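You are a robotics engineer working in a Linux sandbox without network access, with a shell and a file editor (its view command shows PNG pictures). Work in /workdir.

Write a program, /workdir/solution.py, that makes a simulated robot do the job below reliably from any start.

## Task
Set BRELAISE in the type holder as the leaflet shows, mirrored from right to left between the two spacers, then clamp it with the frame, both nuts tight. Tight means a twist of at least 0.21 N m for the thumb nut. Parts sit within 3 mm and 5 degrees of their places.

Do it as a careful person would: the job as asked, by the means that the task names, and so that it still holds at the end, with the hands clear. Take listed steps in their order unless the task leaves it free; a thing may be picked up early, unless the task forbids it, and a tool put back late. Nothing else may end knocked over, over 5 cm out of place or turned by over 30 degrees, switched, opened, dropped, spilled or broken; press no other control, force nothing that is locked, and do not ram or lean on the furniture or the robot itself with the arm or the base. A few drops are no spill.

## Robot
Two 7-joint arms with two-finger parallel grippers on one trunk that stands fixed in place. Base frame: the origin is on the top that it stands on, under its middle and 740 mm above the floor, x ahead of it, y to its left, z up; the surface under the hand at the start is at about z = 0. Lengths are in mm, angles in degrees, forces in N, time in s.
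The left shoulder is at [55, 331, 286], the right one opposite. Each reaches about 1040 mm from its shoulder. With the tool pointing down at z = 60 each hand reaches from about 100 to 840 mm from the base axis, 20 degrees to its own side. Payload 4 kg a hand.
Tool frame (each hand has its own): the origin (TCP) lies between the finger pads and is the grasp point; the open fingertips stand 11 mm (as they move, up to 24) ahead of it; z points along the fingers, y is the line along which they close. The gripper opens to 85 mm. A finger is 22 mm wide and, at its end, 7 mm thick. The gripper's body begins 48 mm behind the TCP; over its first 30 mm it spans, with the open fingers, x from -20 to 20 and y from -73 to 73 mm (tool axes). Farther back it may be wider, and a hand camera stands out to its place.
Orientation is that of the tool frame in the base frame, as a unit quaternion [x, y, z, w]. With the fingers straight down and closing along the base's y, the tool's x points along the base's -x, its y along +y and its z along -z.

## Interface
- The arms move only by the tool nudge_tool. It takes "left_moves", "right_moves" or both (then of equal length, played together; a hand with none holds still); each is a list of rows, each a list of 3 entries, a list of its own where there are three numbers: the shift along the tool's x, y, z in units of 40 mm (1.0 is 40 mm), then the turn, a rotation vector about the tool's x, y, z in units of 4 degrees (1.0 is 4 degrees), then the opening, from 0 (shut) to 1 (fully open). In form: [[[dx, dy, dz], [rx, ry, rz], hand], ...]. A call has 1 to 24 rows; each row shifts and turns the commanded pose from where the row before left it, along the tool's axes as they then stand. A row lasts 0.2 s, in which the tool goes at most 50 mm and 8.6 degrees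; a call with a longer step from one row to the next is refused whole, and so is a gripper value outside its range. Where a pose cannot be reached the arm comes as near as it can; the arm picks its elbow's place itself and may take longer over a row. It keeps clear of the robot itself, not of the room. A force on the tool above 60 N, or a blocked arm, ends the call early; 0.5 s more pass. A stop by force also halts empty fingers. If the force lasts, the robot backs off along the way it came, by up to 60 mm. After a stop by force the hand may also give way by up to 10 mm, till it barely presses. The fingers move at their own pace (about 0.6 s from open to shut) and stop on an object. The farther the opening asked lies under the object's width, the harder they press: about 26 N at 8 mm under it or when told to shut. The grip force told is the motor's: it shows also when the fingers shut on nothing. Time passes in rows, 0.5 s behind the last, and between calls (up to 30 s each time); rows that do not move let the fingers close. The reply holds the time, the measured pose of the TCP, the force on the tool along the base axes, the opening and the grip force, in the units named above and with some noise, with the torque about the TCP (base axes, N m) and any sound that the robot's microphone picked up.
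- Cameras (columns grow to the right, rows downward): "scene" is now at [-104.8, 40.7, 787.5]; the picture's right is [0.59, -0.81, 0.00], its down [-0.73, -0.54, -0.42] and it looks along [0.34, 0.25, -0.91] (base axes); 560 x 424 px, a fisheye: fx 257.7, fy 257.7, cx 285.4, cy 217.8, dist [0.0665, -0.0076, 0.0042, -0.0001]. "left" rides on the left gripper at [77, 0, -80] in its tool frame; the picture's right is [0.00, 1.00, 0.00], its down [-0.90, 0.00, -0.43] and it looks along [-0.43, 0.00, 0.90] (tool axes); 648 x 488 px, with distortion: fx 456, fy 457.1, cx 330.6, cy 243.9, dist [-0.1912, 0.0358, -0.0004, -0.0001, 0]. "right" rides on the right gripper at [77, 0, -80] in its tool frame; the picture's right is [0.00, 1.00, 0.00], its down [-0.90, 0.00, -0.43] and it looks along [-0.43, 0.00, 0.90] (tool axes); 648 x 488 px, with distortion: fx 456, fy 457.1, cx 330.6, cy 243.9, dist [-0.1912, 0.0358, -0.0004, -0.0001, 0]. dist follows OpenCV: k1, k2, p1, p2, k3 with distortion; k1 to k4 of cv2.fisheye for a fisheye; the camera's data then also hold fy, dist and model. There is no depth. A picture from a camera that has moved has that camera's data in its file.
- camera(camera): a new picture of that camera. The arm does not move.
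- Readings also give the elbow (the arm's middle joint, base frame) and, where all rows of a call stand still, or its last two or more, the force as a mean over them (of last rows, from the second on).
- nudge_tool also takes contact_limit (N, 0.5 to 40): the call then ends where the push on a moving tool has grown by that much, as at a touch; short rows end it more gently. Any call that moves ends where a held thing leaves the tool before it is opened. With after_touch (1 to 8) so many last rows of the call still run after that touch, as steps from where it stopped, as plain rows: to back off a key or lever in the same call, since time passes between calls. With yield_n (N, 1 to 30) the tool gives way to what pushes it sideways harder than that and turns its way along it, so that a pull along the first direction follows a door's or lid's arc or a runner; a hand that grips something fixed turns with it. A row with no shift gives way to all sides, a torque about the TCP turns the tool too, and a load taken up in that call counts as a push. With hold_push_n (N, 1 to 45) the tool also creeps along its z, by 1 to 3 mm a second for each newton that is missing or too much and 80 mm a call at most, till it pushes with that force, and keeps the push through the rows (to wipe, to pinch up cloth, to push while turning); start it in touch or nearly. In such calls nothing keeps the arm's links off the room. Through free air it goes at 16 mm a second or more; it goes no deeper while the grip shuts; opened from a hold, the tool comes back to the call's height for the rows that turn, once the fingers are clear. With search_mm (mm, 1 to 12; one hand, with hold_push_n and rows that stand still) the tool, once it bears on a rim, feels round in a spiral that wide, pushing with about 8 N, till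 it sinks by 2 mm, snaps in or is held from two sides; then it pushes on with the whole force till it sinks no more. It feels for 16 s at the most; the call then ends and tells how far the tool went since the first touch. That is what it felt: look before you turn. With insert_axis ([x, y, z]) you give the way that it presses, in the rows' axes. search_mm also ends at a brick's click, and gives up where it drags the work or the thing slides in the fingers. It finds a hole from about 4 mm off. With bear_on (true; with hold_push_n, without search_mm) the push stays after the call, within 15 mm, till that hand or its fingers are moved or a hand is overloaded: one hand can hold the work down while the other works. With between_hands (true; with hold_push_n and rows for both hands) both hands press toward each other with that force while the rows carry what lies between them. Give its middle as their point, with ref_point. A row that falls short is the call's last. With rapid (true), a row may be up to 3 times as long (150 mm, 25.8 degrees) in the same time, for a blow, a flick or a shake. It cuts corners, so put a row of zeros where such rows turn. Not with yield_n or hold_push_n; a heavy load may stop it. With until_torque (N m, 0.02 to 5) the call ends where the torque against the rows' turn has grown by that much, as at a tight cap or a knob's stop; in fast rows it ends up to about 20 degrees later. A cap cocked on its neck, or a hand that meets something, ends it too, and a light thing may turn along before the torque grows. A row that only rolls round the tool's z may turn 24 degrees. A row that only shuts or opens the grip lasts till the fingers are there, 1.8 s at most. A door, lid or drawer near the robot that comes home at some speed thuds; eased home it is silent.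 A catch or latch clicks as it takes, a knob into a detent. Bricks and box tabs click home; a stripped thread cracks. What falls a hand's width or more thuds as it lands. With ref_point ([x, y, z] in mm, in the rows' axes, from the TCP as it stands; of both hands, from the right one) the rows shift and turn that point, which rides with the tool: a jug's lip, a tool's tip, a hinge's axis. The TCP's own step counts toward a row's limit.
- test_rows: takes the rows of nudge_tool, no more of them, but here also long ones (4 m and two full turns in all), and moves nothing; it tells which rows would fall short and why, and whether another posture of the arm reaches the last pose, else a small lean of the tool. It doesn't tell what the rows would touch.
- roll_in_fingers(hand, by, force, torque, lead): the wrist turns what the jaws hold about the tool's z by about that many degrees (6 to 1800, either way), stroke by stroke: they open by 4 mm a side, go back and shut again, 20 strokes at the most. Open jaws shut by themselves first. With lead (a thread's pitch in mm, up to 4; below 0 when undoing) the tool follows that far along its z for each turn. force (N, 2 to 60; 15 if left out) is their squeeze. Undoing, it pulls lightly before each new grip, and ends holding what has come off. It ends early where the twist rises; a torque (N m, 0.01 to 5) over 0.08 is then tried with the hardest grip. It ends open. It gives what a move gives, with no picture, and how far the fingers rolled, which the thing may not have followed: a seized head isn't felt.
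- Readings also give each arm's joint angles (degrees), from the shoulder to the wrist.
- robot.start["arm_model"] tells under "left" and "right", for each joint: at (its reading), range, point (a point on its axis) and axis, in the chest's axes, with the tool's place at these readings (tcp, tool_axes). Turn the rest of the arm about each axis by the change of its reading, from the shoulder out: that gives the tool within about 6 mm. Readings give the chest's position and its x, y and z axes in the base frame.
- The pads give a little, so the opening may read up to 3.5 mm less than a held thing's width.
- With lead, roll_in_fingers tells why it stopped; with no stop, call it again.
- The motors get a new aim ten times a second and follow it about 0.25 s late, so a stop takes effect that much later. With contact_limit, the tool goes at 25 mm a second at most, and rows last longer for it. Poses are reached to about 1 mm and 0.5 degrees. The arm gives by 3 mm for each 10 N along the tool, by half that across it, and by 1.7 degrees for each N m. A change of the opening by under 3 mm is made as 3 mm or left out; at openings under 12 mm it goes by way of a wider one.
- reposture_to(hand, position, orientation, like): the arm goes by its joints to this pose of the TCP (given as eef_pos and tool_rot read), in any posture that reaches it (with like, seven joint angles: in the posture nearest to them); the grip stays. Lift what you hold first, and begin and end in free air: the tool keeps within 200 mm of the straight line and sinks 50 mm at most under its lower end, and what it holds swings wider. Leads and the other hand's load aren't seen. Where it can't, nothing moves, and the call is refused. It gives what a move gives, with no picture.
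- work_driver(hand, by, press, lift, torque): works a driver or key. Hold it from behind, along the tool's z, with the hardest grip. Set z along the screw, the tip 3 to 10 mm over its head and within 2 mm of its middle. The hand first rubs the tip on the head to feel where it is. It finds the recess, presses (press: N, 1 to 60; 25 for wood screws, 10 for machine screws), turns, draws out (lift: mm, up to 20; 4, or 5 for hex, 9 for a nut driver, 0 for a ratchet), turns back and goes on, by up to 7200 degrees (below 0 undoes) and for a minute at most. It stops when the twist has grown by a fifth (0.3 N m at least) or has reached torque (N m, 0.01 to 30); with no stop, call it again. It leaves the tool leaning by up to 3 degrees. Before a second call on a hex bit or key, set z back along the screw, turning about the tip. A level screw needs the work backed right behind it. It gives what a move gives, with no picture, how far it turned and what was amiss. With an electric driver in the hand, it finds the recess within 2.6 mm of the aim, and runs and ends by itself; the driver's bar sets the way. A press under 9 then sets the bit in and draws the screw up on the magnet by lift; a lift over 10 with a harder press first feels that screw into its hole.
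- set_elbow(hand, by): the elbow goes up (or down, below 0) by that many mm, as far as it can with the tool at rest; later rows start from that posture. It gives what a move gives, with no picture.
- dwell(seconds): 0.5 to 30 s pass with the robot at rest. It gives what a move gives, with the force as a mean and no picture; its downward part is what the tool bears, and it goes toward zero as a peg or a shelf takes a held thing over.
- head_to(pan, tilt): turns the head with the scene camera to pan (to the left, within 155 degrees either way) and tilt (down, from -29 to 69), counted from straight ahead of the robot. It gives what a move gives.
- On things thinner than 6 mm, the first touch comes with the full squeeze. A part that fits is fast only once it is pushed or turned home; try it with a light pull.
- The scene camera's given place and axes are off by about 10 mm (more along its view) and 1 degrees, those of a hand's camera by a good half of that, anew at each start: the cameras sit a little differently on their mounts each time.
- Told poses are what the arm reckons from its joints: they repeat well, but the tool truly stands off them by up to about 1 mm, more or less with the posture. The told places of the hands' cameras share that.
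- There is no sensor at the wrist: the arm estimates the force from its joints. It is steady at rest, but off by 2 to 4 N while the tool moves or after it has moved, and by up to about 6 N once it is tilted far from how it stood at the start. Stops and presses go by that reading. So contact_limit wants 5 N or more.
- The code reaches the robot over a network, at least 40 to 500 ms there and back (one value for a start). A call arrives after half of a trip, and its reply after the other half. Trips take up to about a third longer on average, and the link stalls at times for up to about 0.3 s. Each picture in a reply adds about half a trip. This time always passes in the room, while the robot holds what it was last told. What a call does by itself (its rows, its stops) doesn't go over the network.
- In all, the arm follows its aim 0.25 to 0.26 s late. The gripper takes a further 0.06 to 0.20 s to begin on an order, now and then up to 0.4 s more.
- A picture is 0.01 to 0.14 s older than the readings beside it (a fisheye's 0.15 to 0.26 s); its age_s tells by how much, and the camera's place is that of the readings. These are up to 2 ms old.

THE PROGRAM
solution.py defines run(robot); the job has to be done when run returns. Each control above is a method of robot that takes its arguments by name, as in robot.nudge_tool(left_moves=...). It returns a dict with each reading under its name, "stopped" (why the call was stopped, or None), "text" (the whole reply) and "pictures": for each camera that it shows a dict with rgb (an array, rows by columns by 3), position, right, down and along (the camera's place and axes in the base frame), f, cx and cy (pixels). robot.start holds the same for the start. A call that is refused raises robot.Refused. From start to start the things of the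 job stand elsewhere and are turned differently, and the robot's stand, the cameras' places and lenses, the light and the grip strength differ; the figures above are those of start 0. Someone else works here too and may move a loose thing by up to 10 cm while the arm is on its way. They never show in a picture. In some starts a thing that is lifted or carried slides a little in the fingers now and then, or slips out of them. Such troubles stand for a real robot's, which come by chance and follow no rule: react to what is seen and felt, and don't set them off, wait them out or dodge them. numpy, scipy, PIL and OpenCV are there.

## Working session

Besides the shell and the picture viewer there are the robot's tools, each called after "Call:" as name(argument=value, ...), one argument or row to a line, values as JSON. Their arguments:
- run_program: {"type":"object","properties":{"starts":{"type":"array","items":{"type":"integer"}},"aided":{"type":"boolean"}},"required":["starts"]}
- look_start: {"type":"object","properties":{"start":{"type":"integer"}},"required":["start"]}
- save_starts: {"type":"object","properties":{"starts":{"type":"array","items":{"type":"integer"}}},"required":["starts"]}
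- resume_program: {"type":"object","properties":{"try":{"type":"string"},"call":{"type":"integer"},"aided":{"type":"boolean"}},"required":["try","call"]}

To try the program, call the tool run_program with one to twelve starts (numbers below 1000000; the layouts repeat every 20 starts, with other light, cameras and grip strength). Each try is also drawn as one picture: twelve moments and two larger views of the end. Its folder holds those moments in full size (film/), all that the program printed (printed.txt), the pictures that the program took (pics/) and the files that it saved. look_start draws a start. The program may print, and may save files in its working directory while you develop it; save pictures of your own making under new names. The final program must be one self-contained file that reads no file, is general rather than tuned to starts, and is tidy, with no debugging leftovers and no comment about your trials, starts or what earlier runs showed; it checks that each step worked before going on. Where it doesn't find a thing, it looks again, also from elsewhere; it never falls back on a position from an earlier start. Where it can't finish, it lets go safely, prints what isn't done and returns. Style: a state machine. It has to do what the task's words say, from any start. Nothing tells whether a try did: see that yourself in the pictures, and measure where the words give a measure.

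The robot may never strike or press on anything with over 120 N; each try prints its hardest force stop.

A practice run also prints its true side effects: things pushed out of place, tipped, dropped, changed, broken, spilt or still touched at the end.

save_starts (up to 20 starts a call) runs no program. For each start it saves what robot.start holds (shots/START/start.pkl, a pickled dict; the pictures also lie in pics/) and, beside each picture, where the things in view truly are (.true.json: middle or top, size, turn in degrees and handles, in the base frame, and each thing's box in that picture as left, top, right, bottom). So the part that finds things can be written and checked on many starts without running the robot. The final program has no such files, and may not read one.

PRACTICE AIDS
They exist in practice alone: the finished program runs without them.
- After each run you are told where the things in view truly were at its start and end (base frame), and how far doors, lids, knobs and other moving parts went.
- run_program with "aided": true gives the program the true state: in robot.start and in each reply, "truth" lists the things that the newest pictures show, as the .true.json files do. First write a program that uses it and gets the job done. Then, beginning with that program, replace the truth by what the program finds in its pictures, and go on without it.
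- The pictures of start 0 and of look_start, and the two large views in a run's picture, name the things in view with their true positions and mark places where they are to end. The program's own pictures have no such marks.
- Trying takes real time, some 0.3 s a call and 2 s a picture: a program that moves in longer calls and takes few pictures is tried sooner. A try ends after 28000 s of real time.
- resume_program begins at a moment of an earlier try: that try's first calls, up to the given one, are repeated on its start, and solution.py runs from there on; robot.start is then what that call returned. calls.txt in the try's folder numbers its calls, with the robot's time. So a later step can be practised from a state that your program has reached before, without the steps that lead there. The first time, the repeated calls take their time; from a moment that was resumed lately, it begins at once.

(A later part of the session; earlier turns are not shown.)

```bash
cd /workdir/dev; cat p1_geom.py p2_arm.py p8_hands.py
```

```text
# ---------------------------------------------------------------------------------------------
# Poses (4 x 4 matrices, mm and degrees)
# ---------------------------------------------------------------------------------------------

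X, Y, Z = 0, 1, 2


def turn(axis, degrees):
    """Pose, or array of poses, turned about one axis."""
    angle = np.radians(np.asarray(degrees, float))
    out = np.zeros(angle.shape + (4, 4))
    i, j = (axis + 1) % 3, (axis + 2) % 3
    out[..., axis, axis] = out[..., 3, 3] = 1
    out[..., i, i] = out[..., j, j] = np.cos(angle)
    out[..., j, i] = np.sin(angle)
    out[..., i, j] = -np.sin(angle)
    return out


def shift(x=0.0, y=0.0, z=0.0):
    out = np.eye(4)
    out[:3, 3] = x, y, z
    return out


def pose(rotation, position):
    out = shift(*position)
    out[:3, :3] = rotation
    return out


def flat(x, y, z, yaw):
    return shift(x, y, z) @ turn(Z, yaw)


def twist(step):
    """Pose from a shift and a rotation vector, six numbers in all."""
    return pose(cv2.Rodrigues(np.radians(step[3:6]))[0], step[:3])


def untwist(matrix):
    return np.r_[matrix[:3, 3], Rotation.from_matrix(matrix[:3, :3]).as_rotvec(degrees=True)]


def apply(matrix, points):
    return np.asarray(points, float) @ np.swapaxes(matrix[..., :3, :3], -1, -2) + matrix[..., None, :3, 3]


def yaw_of(matrix):
    return np.degrees(np.arctan2(matrix[1, 0], matrix[0, 0]))


def wrap(degrees, period=360):
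    return (degrees + period / 2) % period - period / 2


def gap(a, b):
    """Distance and angle between two poses."""
    step = untwist(inv(a) @ b)
    return norm(step[:3]), norm(step[3:])


def apart(a, b):
    """Distance between two poses as seen from above."""
    return norm(a[:2, 3] - b[:2, 3])


def between(a, b, count):
    """Evenly spaced poses on the straight way from a (left out) to b."""
    step = untwist(inv(a) @ b)
    return [a @ twist(step * k / count) for k in range(1, count + 1)]


def to_segment(points, a, b):
    along = np.clip(((points - a) * (b - a)).sum(-1) / np.maximum(((b - a) ** 2).sum(-1), 1e-9), 0, 1)
    return norm(points - a - along[..., None] * (b - a), axis=-1)


DOWN = turn(Y, 180)


class Boxes:
    """Oriented boxes, each given as the pose of its middle and its size."""

    def __init__(self, boxes):
        self.inverse = inv(np.array([middle for middle, _ in boxes]))
        self.middle = np.array([middle[:3, 3] for middle, _ in boxes])
        self.half = np.array([size for _, size in boxes], float) / 2

    def distance(self, points, within=80.0):
        """Distance of each point from the nearest box, told up to `within`."""
        out = np.full(len(points), within)
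        near = cdist(self.middle, points) < (norm(self.half, axis=1) + within)[:, None]
        box, point = np.nonzero(near)
        local = np.einsum("nij,nj->ni", self.inverse[box, :3, :3], points[point]) + self.inverse[box, :3, 3]
        beyond = np.abs(local) - self.half[box]
        np.minimum.at(out, point, norm(np.maximum(beyond, 0), axis=1) + np.minimum(beyond.max(1), 0))
        return out

    def hides(self, points, eye):
        """Whether a box lies between each point and the eye."""
        start = apply(self.inverse, points)
        way = apply(self.inverse, [eye]) - start + 1e-9
        half = self.half[:, None] - 0.35
        a, b = (-half - start) / way, (half - start) / way
        return (np.maximum(np.minimum(a, b).max(-1), 0) < np.minimum(np.maximum(a, b).min(-1), 1)).any(0)


def corners_of(boxes):
    return np.vstack([apply(middle, list(product(*[(-side / 2, side / 2) for side in size])))
                      for middle, size in boxes])


# ---------------------------------------------------------------------------------------------
# The arms: shape, reach and motion
# ---------------------------------------------------------------------------------------------

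FULL_OPENING = 85.0
JOINT_LIMITS = np.array([160, 120, 175, 141.5, 150, 112, 158])
STRAIGHTEST_ELBOW = 24
BODY_MARGIN = 12.5
MAST = [((0, 0, 0), (0, 0, 12), 45), ((-25, 0, 85), (35, 0, 85), 28), ((0, 0, 100), (-160, 0, 750), 28)]


class Trouble(Exception):
    """A step did not work out as planned."""


def fingertip(opening):
    """How far the fingertips stand ahead of the TCP; the fingers swing on a four-bar linkage."""
    return np.sqrt(57.15 ** 2 - (opening / 2 - 6) ** 2) - 32.45


@lru_cache(256)
def hand_spheres(opening):
    """The hand as spheres (x, y, z, radius, margin) in the tool frame."""
    tip, half = fingertip(opening), opening / 2
    finger = [(x, half + 3.2, tip - back, 3.3, 0) for x in (-7.7, -2.6, 2.6, 7.7) for back in (8, 14, 22, 33)]
    finger += [(x, half + 3.2, tip - 3.3, 3.3, 0) for x in (-6.4, 0, 6.4)]
    finger += [(x, half + y, tip - back, 1, 0) for x in (-10, 10) for y in (1, 5.5) for back in (4.5, 9, 15)]
    finger += [(x, half + 8.5, tip - back, 5.5, 0) for x in (-2.5, 2.5) for back in (11, 19, 28)]
    finger += [(x, half + 7, tip - 44, 9, 1) for x in (-11, 11)]
    finger += [(x, half + 23, tip - 48, 10, 1) for x in (-5, 5)]
    finger += [(0, 50 + 0.15 * opening, back, 13, 1) for back in (-48, -68, -88)] + [(0, 20, -62, 22, 1)]
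    finger = np.array(finger)
    body = [(0, 0, -105, 40, 0), (0, 0, -140, 41, 0), (-36, -13, -87, 18, 0), (-36, 13, -87, 18, 0), (81, 0, -89, 22, 4)]
    body += [(54, y, -148, 19, 1) for y in (-30, 0, 30)]
    return np.vstack([finger, finger * [1, -1, 1, 1, 1], body])


class Arm:
    """One arm. Plans keep the elbow straight above the line from shoulder to wrist."""

    def __init__(self, link, name):
        self.link, self.name = link, name
        start = link.reading
        model = start["arm_model"][name]
        point = np.array(model["point"] + [model["tcp"]]) + start["chest position"]
        axis = np.array(model["axis"])
        self.shoulder = np.array([*point[0, :2], point[1, 2]])
        links = [(point[end] - point[end - 2]) @ axis[end - 1] for end in (3, 5, 7)]
        self.upper, self.fore, self.hand = np.abs(links)
        self.sign = np.ones(7)
        self.sign[::2] = np.sign([axis[0, 2], *links])
        self.side = np.sign(self.shoulder[1])
        self.aim = self.pose()
        self.opening = FULL_OPENING
        self.camera = HandCamera(start["pictures"][name], self.aim)
        self.load = None
        self.parking = shift(*self.shoulder[:2]) @ turn(Z, 80 * self.side) @ flat(380, 0, 300, 180) @ DOWN
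        self.parked = False
        self.other = None

    def read(self, what):
        return np.array(self.link.reading[f"{self.name}_{what}"], float)

    def pose(self):
        return pose(Rotation.from_quat(self.read("tool_rot")).as_matrix(), self.read("eef_pos"))

    def angles(self):
        return self.read("joint angles") * self.sign

    def width(self):
        return float(self.read("gripper_width"))

    def forward(self, angles):
        """Elbow, wrist and tool pose at these joint angles."""
        a = np.moveaxis(angles, -1, 0)
        elbow = shift(*self.shoulder) @ turn(Z, a[0]) @ turn(Y, a[1]) @ shift(z=self.upper)
        wrist = elbow @ turn(Z, a[2]) @ turn(Y, a[3]) @ shift(z=self.fore)
        tool = wrist @ turn(Z, a[4]) @ turn(Y, a[5]) @ turn(Z, a[6] + 180) @ shift(z=self.hand)
        return elbow[..., :3, 3], wrist[..., :3, 3], tool

    def inverse(self, tools, like=None):
        """Joint angles for tool poses, and whether they lie well within the joints' ranges."""
        tools = np.asarray(tools)
        reach = tools[..., :3, 3] - self.hand * tools[..., :3, 2] - self.shoulder
        bend = np.arccos(np.clip(((reach ** 2).sum(-1) - self.upper ** 2 - self.fore ** 2)
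                                 / (2 * self.upper * self.fore), -1, 1))
        lean = (np.arctan2(norm(reach[..., :2], axis=-1), reach[..., 2])
                - np.arctan2(self.fore * np.sin(bend), self.upper + self.fore * np.cos(bend)))
        a1, a2, a4 = np.degrees([np.arctan2(reach[..., 1], reach[..., 0]), lean, bend])
        rest = turn(Y, -a2 - a4) @ turn(Z, -a1) @ tools @ turn(Z, 180)
        a5, a6, a7 = np.degrees([np.arctan2(rest[..., 1, 2], rest[..., 0, 2]),
                                 np.arccos(np.clip(rest[..., 2, 2], -1, 1)),
                                 np.arctan2(rest[..., 2, 1], -rest[..., 2, 0])])
        plain = np.stack([a1, a2, 0 * a1, a4, a5, a6, a7], -1)
        flipped = np.stack([a1, a2, 0 * a1, a4, wrap(a5 + 180), -a6, wrap(a7 + 180)], -1)
        if like is None:
            flip = np.abs(a5) > 90
        else:
            flip = np.abs(flipped - like).sum(-1) < np.abs(plain - like).sum(-1)
        angles = np.where(flip[..., None], flipped, plain)
        fits = (np.abs(angles) <= JOINT_LIMITS).all(-1) & (a4 > STRAIGHTEST_ELBOW)
        return angles, fits & (norm(reach[..., :2], axis=-1) > 110)

    def reaches(self, stroke):
        """Whether the arm can follow strokes (..., poses, 4, 4) in one posture; also the first angles."""
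        first, _ = self.inverse(stroke[..., 0, :, :])
        angles, fits = self.inverse(stroke, first[..., None, :])
        smooth = np.abs(angles - first[..., None, :]).max((-1, -2)) < 50
        return fits.all(-1) & smooth & (np.abs(angles[..., 5]).min(-1) > 10), first

    def capsules(self, parked=False):
        """The arm as it now stands, or as it stands when parked, as capsules (from, to, radius)."""
        angles = self.inverse(self.parking)[0] if parked else self.angles()
        elbow, wrist, tool = self.forward(angles)
        housing = apply(shift(*self.shoulder) @ turn(Z, angles[0]), [(0, -15, 0), (0, 15, 0)])
        across = apply(tool, [(0, -45, -50), (0, 45, -50), (-20, 0, -110), (60, 0, -110), (0, 0, -60)])
        return [(*housing, 47), (self.shoulder, elbow, 50), (elbow, wrist, 48), (wrist, across[4], 46),
                (across[0], across[1], 32), (across[2], across[3], 50), (across[4], tool[:3, 3], 45)]

    @cached_property
    def parked_capsules(self):
        return self.capsules(parked=True)[:3]

    def body(self):
        columns = [(arm.shoulder * [1, 1, 0], arm.shoulder, 46) for arm in (self, self.other)]
        return columns + [(np.array(a, float), np.array(b, float), radius) for a, b, radius in MAST]

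    def room(self, angles, boxes, opening, load=None, now=False):
        """The least room that arm, hand and load have; the other arm is taken as parked unless `now`."""
        elbow, wrist, tool = self.forward(np.atleast_2d(angles))
        spheres = hand_spheres(round(opening, 1))
        count = len(spheres)
        if load is not None:
            spheres = np.vstack([spheres, load])
        hand = apply(tool, spheres[:, :3])
        links = [apply(tool, [(0, 0, -self.hand * k) for k in (0.6, 0.73, 0.86, 1)])]
        links += [(wrist + (elbow - wrist) * k)[:, None] for k in np.linspace(0.15, 1, 7)]
        points = np.concatenate([hand] + links, 1)
        radius = np.r_[spheres[:, 3], [44] * 3, [47] * 8]
        margin = np.r_[spheres[:, 4], [10] * 11]
        free = np.minimum(boxes.distance(points.reshape(-1, 3)).reshape(points.shape[:2]), points[..., 2])
        least = (free - radius - margin).min()
        for a, b, size in self.body() + (self.other.capsules() if now else self.other.parked_capsules):
            least = min(least, (to_segment(points, a, b) - radius).min() - size - BODY_MARGIN)
        own = to_segment(hand[:, :count], self.shoulder, elbow[:, None]) - radius[:count]
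        return min(least, own.min() - 48 - BODY_MARGIN)

    def rows(self, poses):
        rows, last = [], self.aim
        for tool in poses:
            step = untwist(inv(last) @ tool)
            rows.append([(step[:3] / 40).tolist(), (step[3:] / 4).tolist(), self.opening / FULL_OPENING])
            last = tool
        return rows

    def follow(self, poses, **options):
        """Go through these poses, one a row. Returns why the arm stopped early, or None."""
        for first in range(0, len(poses), 24):
            part = poses[first:first + 24]
            reply = self.link.call("nudge_tool", **{f"{self.name}_moves": self.rows(part)}, **options)
            why = reply["stopped"] or ("out of reach" if "out of reach" in reply["text"] else None)
            self.aim = self.pose() if why else part[-1]
            if why:
                return why
        return None

    def line(self, tool, step=25.0, rest=0, **options):
        """Go straight to a pose, at most `step` mm a row, and stand still for `rest` rows."""
        distance, angle = gap(self.aim, tool)
        count = max(1, int(np.ceil(max(distance / step, angle / 8))))
        return self.follow(between(self.aim, tool, count) + [tool] * rest, **options)

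    def move(self, tool, step=25.0):
        """Go straight to a pose, where nothing should be in the way."""
        if max(gap(self.aim, tool)) > 0.05:
            self.expect(self.line(tool, step))
            self.expect(norm(self.lag()) > 4.5 and "something is in its way")

    def lag(self):
        """How far the hand stands off its aim; it gives way to what it presses on."""
        return self.pose()[:3, 3] - self.aim[:3, 3]

    def expect(self, why):
        if why:
            raise Trouble(f"the {self.name} hand was stopped: {why}")

    def grip(self, opening, rest=1):
        self.opening = float(np.clip(opening, 0, FULL_OPENING))
        return self.follow([self.aim] * rest)

    def path(self, corners):
        """Joint angles along a way by the joints, eased at both ends, a row's worth apart."""
        legs = []
        for a, b in zip(corners, corners[1:]):
            fine = a + (b - a) * np.linspace(0, 1, 25)[:, None]
            tools = self.forward(fine)[2]
            distance, angle = np.max([gap(p, q) for p, q in zip(tools, tools[1:])], 0) * 24
            count = int(np.ceil(max(distance / (46 if self.load is None else 24), angle / 8, np.abs(b - a).max() / 10, 1)))
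            speed = np.r_[0.5, np.ones(count), 0.4, 0.15]
            legs.append(a + (b - a) * (np.cumsum(speed) / speed.sum())[:, None])
        return legs

    def route(self, goal, boxes):
        """Corners, in joint angles, of a clear way from here to the goal."""
        here = self.inverse(self.aim, self.angles())[0]
        ends = self.forward(np.array([here, goal]))[2]
        opening = max(self.opening, self.width())
        slack = min(0.0, self.room(np.array([here, goal]), boxes, opening, self.load, now=True))

        def clear(a, b):
            span = max(np.abs(b - a)[:4].max() / 1.5, np.abs(b - a)[4:].max() / 4)
            fine = a + (b - a) * np.linspace(0, 1, int(span) + 3)[:, None]
            return self.room(fine, boxes, opening, self.load, now=True) >= slack - 0.5

        if clear(here, goal):
            return [here, goal]
        for rise in (35, 80, 150, 240):
            (up, over), fits = self.inverse(shift(z=rise) @ ends, np.array([here, goal]))
            for corners in ([here, (up + over) / 2, goal], [here, up, goal], [here, over, goal],
                            [here, up, over, goal]):
                if fits.all() and all(clear(a, b) for a, b in zip(corners, corners[1:])):
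                    return corners
        chance = np.random.default_rng(0)
        for spread in np.linspace(0.3, 1.5, 150):
            by = here + (goal - here) * chance.random(7) + spread * chance.normal(0, [25, 15, 0, 20, 20, 20, 50])
            by[1] -= 10 * spread
            if (np.abs(by) < JOINT_LIMITS).all() and clear(here, by) and clear(by, goal):
                return [here, by, goal]
        raise Trouble(f"no clear way for the {self.name} hand")

    def reposture(self, angles):
        tool = self.forward(angles)[2]
        try:
            reply = self.link.call("reposture_to", hand=self.name, position=tool[:3, 3].tolist(),
                                   orientation=Rotation.from_matrix(tool[:3, :3]).as_quat().tolist(),
                                   like=(angles * self.sign).tolist())
        except self.link.robot.Refused:
            return "out of reach"
        self.aim = self.pose() if reply["stopped"] else tool
        return reply["stopped"]

    def travel(self, tool, boxes):
        """Go to a pose on a clear way, and end in the planned posture."""
        goal, _ = self.inverse(tool)
        corners = self.route(goal, boxes)
        if np.abs(self.angles() - corners[0]).max() > 30:
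            self.reposture(corners[0])
        why, legs = None, self.path(corners)
        way = np.vstack(legs)
        if np.abs(way[:, 5]).min() > 14 and np.abs(way[:, 6]).max() < 165:
            why = self.follow(list(self.forward(way)[2]) + [tool])
        else:
            for leg in legs:
                parts = int(np.ceil(np.abs(leg[-1] - leg[0])[:6].max() / 60)) or 1
                for part in np.array_split(leg, parts):
                    why = why or self.reposture(part[-1])
        if why in (None, "out of reach") and (why or np.abs(self.angles() - goal).max() > 22):
            why = self.reposture(goal) and why
        self.expect(why)


class Link:
    """The calls to the robot, with the newest readings."""

    def __init__(self, robot):
        self.robot, self.reading = robot, robot.start

    def call(self, control, **arguments):
        reply = getattr(self.robot, control)(**arguments)
        if "clock" in reply:
            self.reading = reply
        return reply

    def picture(self, camera):
        return self.call("camera", camera=camera)["pictures"][camera]




# ---------------------------------------------------------------------------------------------
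# Skills of the working hand
# ---------------------------------------------------------------------------------------------

SAFE_HEIGHT = 52.0      # above every part that may lie about unseen
UNSEEN_PARTS = Thing(Shape("unseen", [slab(3000, 3000, 0, 34)], None), np.eye(4))
NUT_TORQUE, NUT_LEAD = 0.4, 1.0
UNSEEN_ROOM = Boxes([slab(400, 1600, 0, 280, x=560)])


class Hands:
    """One arm works while the other is parked beside the table."""

    def __init__(self, robot):
        self.link = Link(robot)
        self.arms = left, right = [Arm(self.link, name) for name in ("left", "right")]
        left.other, right.other = right, left
        self.arm = left
        self.bench = None
        self.held = None    # the part in the fingers, with its pose in the tool frame
        self.looks = []     # where the camera stood when it looked for something

    def hold(self, part):
        self.held = part
        self.arm.load = part and load_spheres(part.shape, part.pose)

    def holds(self):
        return self.held is not None and self.arm.width() > 6

    def aloft(self, arm, tool):
        """A pose, raised until hand and load clear what may lie on the table."""
        spheres = hand_spheres(round(max(arm.opening, arm.width()), 1))
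        spheres = spheres if arm.load is None else np.vstack([spheres, arm.load])
        lowest = (apply(tool, spheres[:, :3])[:, 2] - spheres[:, 3]).min()
        return shift(z=max(SAFE_HEIGHT - lowest, 0)) @ tool

    def rise(self, arm):
        """Go straight up into the clear, as far as the arm can."""
        tool = self.aloft(arm, arm.aim)
        why = arm.line(tool, step=14) if tool[2, 3] > arm.aim[2, 3] + 1 else None
        arm.expect(why != "out of reach" and why)

    def go(self, tool, arm=None):
        """Rise, travel and come down to a pose."""
        arm = arm or self.arm
        distance, angle = gap(arm.aim, tool)
        if distance > 20 or angle > 12:
            self.rise(arm)
            arm.travel(self.aloft(arm, tool), self.bench.boxes(extra=[UNSEEN_PARTS]))
        arm.move(tool)

    def park(self, arm):
        if arm.parked:
            return
        if self.bench:
            self.go(arm.parking, arm)
        else:
            arm.move(shift(z=max(350 - arm.aim[2, 3], 0)) @ arm.aim)
            arm.travel(arm.parking, UNSEEN_ROOM)
        arm.parked = True

    def engage(self, arm):
        self.park(arm.other)
        self.arm, arm.parked = arm, False
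        if not arm.camera.calibrated:
            self.calibrate()
        return arm

    def calibrate(self):
        """Find the place of the hand's camera from its fingers, seen against bare table."""
        arm, boxes = self.arm, self.bench.boxes(extra=[UNSEEN_PARTS])
        for x, y, _ in self.bench.spots(70, [arm.shoulder + [400, 0, 0], self.bench.holder.middle()])[:8]:
            tools = shift(x, y, 105) @ turn(Z, range(0, 360, 30)) @ DOWN @ shift(55)
            angles, fits = arm.inverse(tools)
            for k in np.argsort(strain(angles) + np.abs(angles - arm.angles()).max(1)):
                if fits[k] and arm.room(angles[k], boxes, FULL_OPENING) > 0:
                    self.go(tools[k])
                    shots = []
                    for opening in (FULL_OPENING, 38):
                        arm.grip(opening, 4)
                        shots.append((self.link.picture(arm.name), arm.width()))
                    if arm.camera.calibrate(shots):
                        return
                    break
        raise Trouble(f"the {arm.name} camera doesn't show its fingers plainly")

    def survey(self, pan, tilt):
        """The head's view of the table."""
        self.link.call("head_to", pan=pan, tilt=tilt)
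        self.link.call("dwell", seconds=0.5)
        picture = self.link.picture("scene")
        view = View(picture, told_pose(picture))
        view.hide_capsules(self.arm.body() + self.arm.capsules() + self.arm.other.capsules())
        return view

    def observe(self):
        """Take a picture with the working hand, and bring what is known up to date."""
        arm = self.arm
        view = arm.camera.view(self.link.picture(arm.name), arm.pose(), arm.width())
        view.hide_capsules(arm.body() + arm.other.capsules())
        if self.held:
            self.hold(see_held(view, self.held) or self.held)
            for box in Thing(self.held.shape, view.tool @ self.held.pose).boxes(0.5):
                view.hide(corners_of([box]))
        self.bench.update(view)
        return view

    def look_at(self, point, distance=320, slant=0):
        """Observe a point from a side not tried lately. Returns the view, or None if no camera gets one."""
        leans = [np.eye(4)] + [turn(Z, side) @ turn(Y, tilt) @ turn(Z, -side)
                               for tilt in (18, 36) for side in range(0, 360, 45)]
        turns = np.vstack([lean @ turn(Z, range(0, 360, 20)) @ DOWN for lean in leans])
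        options = []
        for arm in self.arms:
            cameras = turns @ arm.camera.mount
            sights = cameras[:, :3, :3] @ [0, -0.12, 1]
            eyes = point - distance * sights
            tools = turns.copy()
            tools[:, :3, 3] = eyes - cameras[:, :3, 3]
            angles, fits = arm.inverse(tools)
            slants = np.degrees(np.arccos(-sights[:, 2]))
            cost = 0.5 * np.abs(angles - arm.angles()).max(1) + tilt_of(tools) + 0.05 * (slants - slant) ** 2
            cost += strain(angles) + 60 * (arm is not self.arm) + 1000 * (slants > 46)
            for age, eye in enumerate(reversed(self.looks)):
                cost += np.maximum(0.4 * distance + 3 * slant - norm(eyes - eye, axis=1), 0) * (1.5 if age < 2 else 0.3)
            options += [(cost[k], arm, tools[k], angles[k], eyes[k]) for k in np.flatnonzero(fits & (cost < 1000))]
        boxes = self.bench.boxes(extra=[UNSEEN_PARTS])
        for _, arm, tool, angles, eye in sorted(options, key=first_of):
            sight = np.linspace(eye, point, 30)
            open_sight = min((to_segment(sight, a, b) - radius).min() for a, b, radius in arm.body()) > 15
            if open_sight and arm.room(angles, boxes, FULL_OPENING) > 5:
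                self.engage(arm)
                arm.opening = FULL_OPENING
                self.go(tool)
                self.looks.append(eye)
                return self.observe()
        return None

    def look_round(self, point, distance):
        """Views of a point from three sides, brought into line with one another by the holder where it shows."""
        views = [(self.look_at(point, distance, 32), self.bench.holder.pose) for _ in range(3)]
        views = [(view, holder) for view, holder in views if view]
        if len(views) < 2:
            raise Trouble("no camera gets a look there")
        for view, holder in views if apart(shift(*point), self.bench.holder.pose) < 60 else ():
            view.camera = self.bench.holder.pose @ inv(holder) @ view.camera
        return [view for view, _ in views]

    def tool_for(self, where):
        """The tool's pose that puts the held part at a pose on the holder."""
        return self.bench.holder.pose @ where @ inv(self.held.pose)

    def miss(self, where):
        """How the held part stands off a pose on the holder, along and about the holder's axes."""
        return untwist(inv(self.bench.holder.pose @ where) @ self.arm.pose() @ self.held.pose)

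    def align(self, where, tolerance):
        """Bring the held part to a pose on the holder, by pictures and the arm's readings."""
        for _ in range(3):
            self.arm.move(self.tool_for(where), step=10)
            before = self.tool_for(where)
            self.watch()
            if max(gap(before, self.tool_for(where))) < 1.5:
                break
        self.steer(where, tolerance)

    def watch(self):
        """Observe while mounting a part; the holder has to show."""
        self.observe()
        if self.bench.holder.doubt:
            raise Trouble("the type holder isn't where it was")
        if not self.holds():
            raise Trouble(f"the {name_of(self.held.shape)} has slipped out of the fingers")

    def steer(self, where, tolerance):
        """Make up for what the arm falls short of a pose on the holder."""
        goal = self.bench.holder.pose @ where
        for _ in range(4):
            miss = self.miss(where)
            if (np.abs(miss) < tolerance).all():
                return
            self.arm.move(goal @ twist(-0.7 * miss) @ inv(goal) @ self.arm.aim)

    def shift_by(self, x=0.0, y=0.0, z=0.0):
        """Shift gently along the holder's axes; the arm gives way to what it meets."""
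        total = self.bench.holder.pose[:3, :3] @ [x, y, z]
        self.arm.expect(self.arm.line(shift(*total) @ self.arm.aim, 2.5))

    def lower(self, depth, wiggle):
        """Go straight down, or down a helix of this radius to feel for a close fit."""
        count, start = int(np.ceil(depth / (0.35 if wiggle else 2.5))), self.arm.aim
        helix = [shift(wiggle * np.cos(k), wiggle * np.sin(k), -depth * k / count) @ start for k in range(1, count)]
        self.arm.expect(self.arm.follow(helix + [shift(z=-depth) @ start]))

    def roll(self, degrees):
        """Turn a nut clockwise with the fingers. Returns whether the twist rose to the tightening torque."""
        arm = self.arm
        reply = self.link.call("roll_in_fingers", hand=arm.name, by=degrees, force=15, torque=NUT_TORQUE, lead=NUT_LEAD)
        arm.aim, arm.opening = arm.pose(), arm.width()
        return "torque asked" in (reply["stopped"] or "")

    def release(self, spare):
        """Open the fingers a little and draw back along them."""
        arm = self.arm
        arm.grip(arm.width() + spare, 3)
        self.hold(None)
        why = arm.line(arm.aim @ shift(z=-HOVER), step=14)
        arm.expect(why != "out of reach" and why)

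    def retreat(self):
        """Leave an awkward posture for an easy one, high above the table."""
        arm = self.arm
        outward = (arm.aim[:3, 3] - arm.shoulder) * [1, 1, 0]
        spot = arm.shoulder * [1, 1, 0] + outward / norm(outward) * np.clip(norm(outward), 380, 560)
        arm.line(shift(z=max(130 - arm.aim[2, 3], 0)) @ arm.aim, step=14)
        ready = flat(*spot[:2], 330, np.degrees(np.arctan2(outward[1], outward[0])) + 180) @ DOWN
        arm.reposture(arm.inverse(ready)[0])
```

```bash
cd /workdir/dev; sed -n 272,345p p6_bench.py; cat inject.py dbg.py dbg2.py resume.sh sm.sh lg.sh
```

```text
    def free_standing(self, thing):
        return self.on_table(thing.middle()) and not self.overlaps(thing, self.on_holder())

    @staticmethod
    def overlaps(thing, others):
        """The one among others that stands in the same place, or None."""
        return next((other for other in others if (other.shape is FRAME) == (thing.shape is FRAME)
                     and norm(other.middle() - thing.middle()) < 11 + 200 * (thing.shape is FRAME)), None)

    def follow(self, view, thing):
        """A known part, refitted, if it still shows where it was."""
        others = self.screens([thing])
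        if in_view(view, thing, others) < 0.6 or norm(thing.middle() - view.eye) > FAR_SIGHT:
            return []
        where = search(view, thing.shape, turned(thing, (-3, 0, 3)), 3, 1, others=others)[1]
        seen, fit = refine(view, replace(thing, pose=where), 1.2, on_level(1.5, 4, 0.02, 0.02), others)
        if thing.shape.name in LETTERS and thing.upright():
            return [seen] if legibility(view, seen) > 0.8 else []
        if thing.guessed:
            return [seen] if fit.matched > 0.55 and enclosed(view, seen, others) else []
        return [seen if fit.matched > 0.5 else thing] if fit.matched > 0.35 else []

    def see_mounted(self, views, index):
        """Measure a mounted part's pose on the holder. Returns whether the views show it in its place."""
        parts, axes = self.on_holder(), self.holder.pose
        shape = parts.pop(index).shape
        place = place_of(index).pose
        others = Boxes([box for other in [self.holder, *parts] for box in other.boxes()])
        if shape is NUT:
            where = search(views, shape, [axes @ shift(z=6) @ place], 8, 0.5, np.eye(3)[2:], others)[1]
            prior, limits = [0.3, 0.3, 2, 0.1, 0.1, 0.1], [2, 2, 14, 2, 2, 2]
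        elif shape is FRAME:
            where, prior, limits = axes @ place, [1, 1, 2, 1, 1, 0.5], [2, 2, 1.8, 3, 0.8, 1]
        else:
            where = search(views, shape, [axes @ place], 3.5, 0.5, axes[None, :3, X], others)[1]
            prior, limits = [1, 0.4, 0.1, 0.1, 0.1, 1], [2.7, 1.5, 1, 2, 2, 4]
        seen, fit = refine(views, Thing(shape, where), 2 if shape is FRAME else 0.8, prior, others, axes)
        if shape.name in LETTERS:
            there = max(legibility(view, refine(view, seen, 0.8, on_level(0.5, 1))[0]) for view in views) > 0.75
        else:
            there = fit.matched > 0.5 and fit.shown > 25
        if there and (np.abs(untwist(inv(axes @ place) @ seen.pose)) < limits).all():
            self.mounted[index] = Thing(shape, inv(axes) @ seen.pose)
            return True
        return False

    def find_frame(self, view):
        mask = morph(view.colours["red"], cv2.MORPH_OPEN, 3)
        if mask.sum() < 1500 * (view.focal[0] / view.eye[2]) ** 2 or any(part.shape is FRAME for part in self.mounted):
            return []
        middle = np.median(view.ground(np.argwhere(mask)[::7, ::-1], 20), 0)
        options = []
        lies = [(FRAME_REST if self.floor_at(middle) == TRAY_FLOOR else 0, 0.05, 0.03), (12, 8, 4), (32, 8, 4)]
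        for bottom, *freedom in lies if self.on_table(middle) else ():
            _, frame = fit_region(view, FRAME, "red", bottom + FRAME_THICKNESS, middle, 110)
            if frame:
                frame.pose = search(view, FRAME, shift(z=bottom) @ turned(frame, np.arange(-2, 2.1, 0.5)), 8, 1.3)[1]
                frame = refine(view, frame, 2.5, on_level(3, 2, *freedom))[0]
                frame.pose = search(view, FRAME_ENDS, [frame.pose @ shift(x) for x in range(-70, 71)], 0, 1)[1]
                frame, fit = refine(view, frame, 2.5, on_level(3, 2, *freedom))
                ends = refine(view, Thing(FRAME_ENDS, frame.pose), 0.5, on_level(0.1, 0.05))[1]
                options.append((fit.matched * (ends.matched > 0.45 and ends.shown > 15), frame))
                if options[-1][0] > 0.7:
                    break
        matched, frame = max(options, key=first_of, default=(0, None))
        return [frame] if matched > 0.6 and in_view(view, frame) > 0.55 else []


def level(where):
    """The same place, standing level on the table."""
    return flat(*where[:2, 3], 0, yaw_of(where))



_RNG=[None]; _DROPS=[0]; _ARMED=[None]
_go=Hands.go
def _g(self,tool,arm=None):
    if _RNG[0] is None: _RNG[0]=np.random.default_rng(int(abs(self.bench.holder.pose[0,3])*1000)%100000)
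    import inspect as _in
    who=_in.stack()[1].function
    if self.held and who in ('set_block','start_nut','lay_frame') and _DROPS[0]<7 and _RNG[0].random()<0.38:
        _ARMED[0]=min(_RNG[0].random()*1.35,1); _DROPS[0]+=1
    try: return _go(self,tool,arm)
    finally: _ARMED[0]=None
Hands.go=_g
_fo=Arm.follow
def _f(self,poses,**k):
    if _ARMED[0] is None or len(poses)<5: return _fo(self,poses,**k)
    n=int(_ARMED[0]*len(poses)); _ARMED[0]=None; poses=list(poses)+[poses[-1]]*3
    if n>18: _fo(self,poses[:n-6]); poses=poses[n-6:]; n=6
    rows=self.rows(poses[:n+3])
    for r in rows[n:]: r[2]=min((self.width()+8)/85,1)
    P('!! INJECT drop')
    self.link.call('nudge_tool',**{self.name+'_moves':rows}); self.aim=poses[:n+3][-1]; _fo(self,[self.aim]*4)
    return 'injected drop'
Arm.follow=_f
import pickle as _pk, time as _tm
_LOG=open('log.txt','w'); _T0=_tm.time()
np.set_printoptions(suppress=True,linewidth=200,precision=2)
def P(*a): print('%4d'%(_tm.time()-_T0),*a,file=_LOG,flush=True)
_call=Link.call
_N=[0]
def _dcall(self,control,**k):
    _N[0]+=1
    try: r=_call(self,control,**k)
    except Exception as e:
        P('#%d'%_N[0],control,'REFUSED',e); raise
    if control=='camera':
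        p=dict(r['pictures'][k['camera']]); p['truth']=r.get('truth'); p['reading']={a:b for a,b in self.reading.items() if a not in ('pictures','text','truth','arm_model')}
        p['rgb']=cv2.imencode('.png',np.ascontiguousarray(p['rgb']))[1]
        p['extra']=_EXTRA()
        _pk.dump(p,open('p%04d_%s.pkl'%(_N[0],k['camera']),'wb')); P('#%d'%_N[0],'camera',k['camera'])
    elif 'clock' in r:
        h=k.get('hand') or ('left' if 'left_moves' in k else 'right')
        ex=[l for l in r['text'].split('\n') if not l.startswith(('stops so far','left_','right_','chest','head','clock','right joints','left joints'))]
        P('#%d'%_N[0],'t%.0f'%r['clock'],control.split('_')[0],h[0],len(k.get(h+'_moves',[])),{a:b for a,b in k.items() if a not in ('hand','position','orientation','like',h+'_moves')} or '',r[h+'_eef_pos'],'F',r[h+'_ft_force'],'w',r[h+'_gripper_width'],'J',[int(v) for v in r[h+'_joint angles']],('STOP '+str(r['stopped'])) if r['stopped'] else '',ex or '')
    return r
Link.call=_dcall
def _EXTRA(): return None

_JOB=[None]
_init=Job.__init__
def _i(self,robot):
    _init(self,robot); _JOB[0]=self
Job.__init__=_i
def _snap():
    j=_JOB[0]; b=j.bench
    th=lambda t:(t.shape.name,t.shape.width,t.pose,t.doubt,t.guessed)
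    return dict(cams={a.name:(a.camera.told,a.camera.mount,a.camera.calibrated,a.camera.white) for a in j.hands.arms},
        held=j.hands.held and th(j.hands.held),
        bench=b and dict(table=b.table,large=[th(t) for t in b.large.values()],loose=[th(t) for t in b.loose],mounted=[th(t) for t in b.mounted],proved=b.row_proved,rough={k.name:v for k,v in b.rough.items()}))
_EXTRA=_snap
def _wrap(name):
    f=getattr(Job,name)
    def g(self):
        P('==',name.upper(),'step',self.step,'@%d'%_N[0]); _save(self,name)
        try: r=f(self)
        except Exception as e:
            P('!!',type(e).__name__,e)
            if not isinstance(e,Trouble):
                import traceback; P(traceback.format_exc())
            raise
        if r is State.APPROACH:
            m=self.move; P('   move',m.arm.name,m.part.shape.name,m.part.middle(),'yaw %.0f'%yaw_of(m.part.pose),'mounts',m.mounts,'tilt %.0f open %.0f cost %.0f'%(tilt_of(m.tool()),m.opening,m.cost))
        return r
    setattr(Job,name,g)
for _s in State:
    if hasattr(Job,_s.name.lower()): _wrap(_s.name.lower())
_obs=Hands.observe
def _o(self,*a,**k):
    h0=self.held; H0=self.bench.holder.pose; v=_obs(self,*a,**k)
    d=untwist(inv(H0)@self.bench.holder.pose)
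    P('   holder',self.bench.holder.pose[:2,3],'%.2f'%yaw_of(self.bench.holder.pose),'d',d[[0,1,5]],'LOST'*bool(self.bench.holder.doubt),'loose',''.join((t.shape.name[0] if t.upright() else '('+t.shape.name[0]+')')+'?'*t.guessed for t in self.bench.loose),'h%d'%len(self.bench.hints),
      *(('held d',untwist(inv(shift(*apply(h0.pose,[h0.shape.middle])[0]))@self.held.pose@inv(h0.pose)@shift(*apply(h0.pose,[h0.shape.middle])[0]))) if h0 and self.held else ()))
    return v
Hands.observe=_o
_miss=Hands.miss
def _m(self,w):
    r=_miss(self,w); P('   miss',r,'aim-pose',self.arm.aim[:3,3]-self.arm.pose()[:3,3]); return r
Hands.miss=_m
_sm=Bench.see_mounted
def _s2(self,v,i):
    r=_sm(self,v,i); P('   mounted',self.mounted[i].shape.name,np.round(untwist(inv(place_of(i).pose)@self.mounted[i].pose),1) if r else 'NO'); return r
Bench.see_mounted=_s2
_cal=HandCamera.calibrate
def _c(self,shots):
    r=_cal(self,shots); P('   calib',r,untwist(inv(self.told)@self.mount),self.white); return r
HandCamera.calibrate=_c
import io as _io, base64 as _b64, zlib as _zl
_SH={(s.name,s.width):s for s in [*LETTERS.values(),SPACER,*UNREAD,HOLDER,FRAME,NUT,LEAFLET,TYPE_TRAY,CLAMP_TRAY,CLOTH_TRAY]}
class _Pk(_pk.Pickler):
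    def persistent_id(s,o):
        j=_JOB[0]
        if o is j.robot: return ('robot',)
        if o is j.hands.link: return ('link',)
        if isinstance(o,Shape): return ('shape',o.name,o.width)
        if isinstance(o,State): return ('state',o.name)
        if isinstance(o,type) and globals().get(o.__name__) is o and o.__module__==Job.__module__: return ('cls',o.__name__)
def _save(job,name):
    with open('s%04d_%s.st'%(_N[0],name),'wb') as f: _Pk(f).dump(job)
def _load(robot,data):
    link=Link(robot)
    class U(_pk.Unpickler):
        def persistent_load(s,k): return {'robot':lambda:robot,'link':lambda:link,'shape':lambda:_SH[k[1:]],'state':lambda:State[k[1]],'cls':lambda:globals()[k[1]]}[k[0]]()
    j=U(_io.BytesIO(_zl.decompress(_b64.b64decode(data)))).load(); _JOB[0]=j; return j

def _desc(t): return '%s%g [%.0f %.0f %.0f] tilt %.0f'%(t.shape.name,t.shape.width,*t.middle(),np.degrees(np.arccos(np.clip(t.pose[2,2],-1,1))))
_TRUTH=[[]]
_pic=Link.picture
def _p2(self,camera):
    r=self.call("camera",camera=camera); _TRUTH[0]=(r.get('truth') or [])+_TRUTH[0][:80]; return r["pictures"][camera]
Link.picture=_p2
_idf=identify
def identify(views,shapes,places,spread,others):
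    t0=_tm.time(); r=_idf(views,shapes,places,spread,others); c=r.middle() if r else np.mean(places,0)
    tr=[q for q in _TRUTH[0] if any(w in q['name'] for w in ('block','spacer','nut')) and norm((c-q['centre'])[:2])<(12 if r else 25)][:1]
    P('   identify',len(places),np.round(np.mean(places,0)),'->',r and _desc(r),'TRUE',[(q['name'][:8],q['centre'],q['tilt']) for q in tr],'%.0fs'%(_tm.time()-t0)); return r
identify=identify
#!/bin/bash
# resume.sh RUN CALL STATE [extra.py]  -> solution.py that goes on from that snapshot
cd /workdir/dev
python - "$1" "$2" "$3" > /tmp/res.py <<'P'
import sys,base64,zlib
run,n,st=sys.argv[1:4]
d=base64.b64encode(zlib.compress(open('/workdir/runs/%s/s%04d_%s.st'%(run,int(n),st),'rb').read())).decode()
print('''
def run(robot):
    _N[0]=%s; j=_load(robot,%r); j.link=j.hands.link
    if '_exp' in globals(): return _exp(j)
    j.run(State.%s)
'''%(n,d,st.upper()))
P
[ "$4" != "" ] && cat $4 >> /tmp/res.py
./build.sh dbg /tmp/res.py
#!/bin/bash
# sm.sh RUN  -> one line a step
grep -E "==|!!|move |mounted|identify|Traceback" /workdir/runs/$1/log.txt | sed -E 's/^ *[0-9]+ //; s/  +/ /g' | awk '/== (CHOOSE|APPROACH|GRASP)/{next} /^==/{printf "%s%s ", substr($2,1,9), $5; next} /move/{printf "\n[%s %s %s %s %s] ", substr($2,1,1),$3,$4 $5 "," $6,($0~/mounts True/?"M":"relay"),"t" $(NF-4) "c" $NF; next} /mounted/{printf "{%s} ", substr($0,10,44); next} {printf "%s ", $0}' | sed 's/Trouble //g' | cut -c1-${2:-330}; echo
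#!/bin/bash
# lg.sh RUN FROM TO  -> compact log between call numbers
awk -v a=$2 -v b=$3 '{ if (match($0,/#[0-9]+/)) n=substr($0,RSTART+1,RLENGTH-1)+0; if (n>=a && n<=b) print }' /workdir/runs/$1/log.txt | sed -E 's/^ *[0-9]+ //; s/ J \[[^]]*\]//; s/  +/ /g' | grep -v '^#[0-9]* camera' | cut -c1-${4:-190}
```

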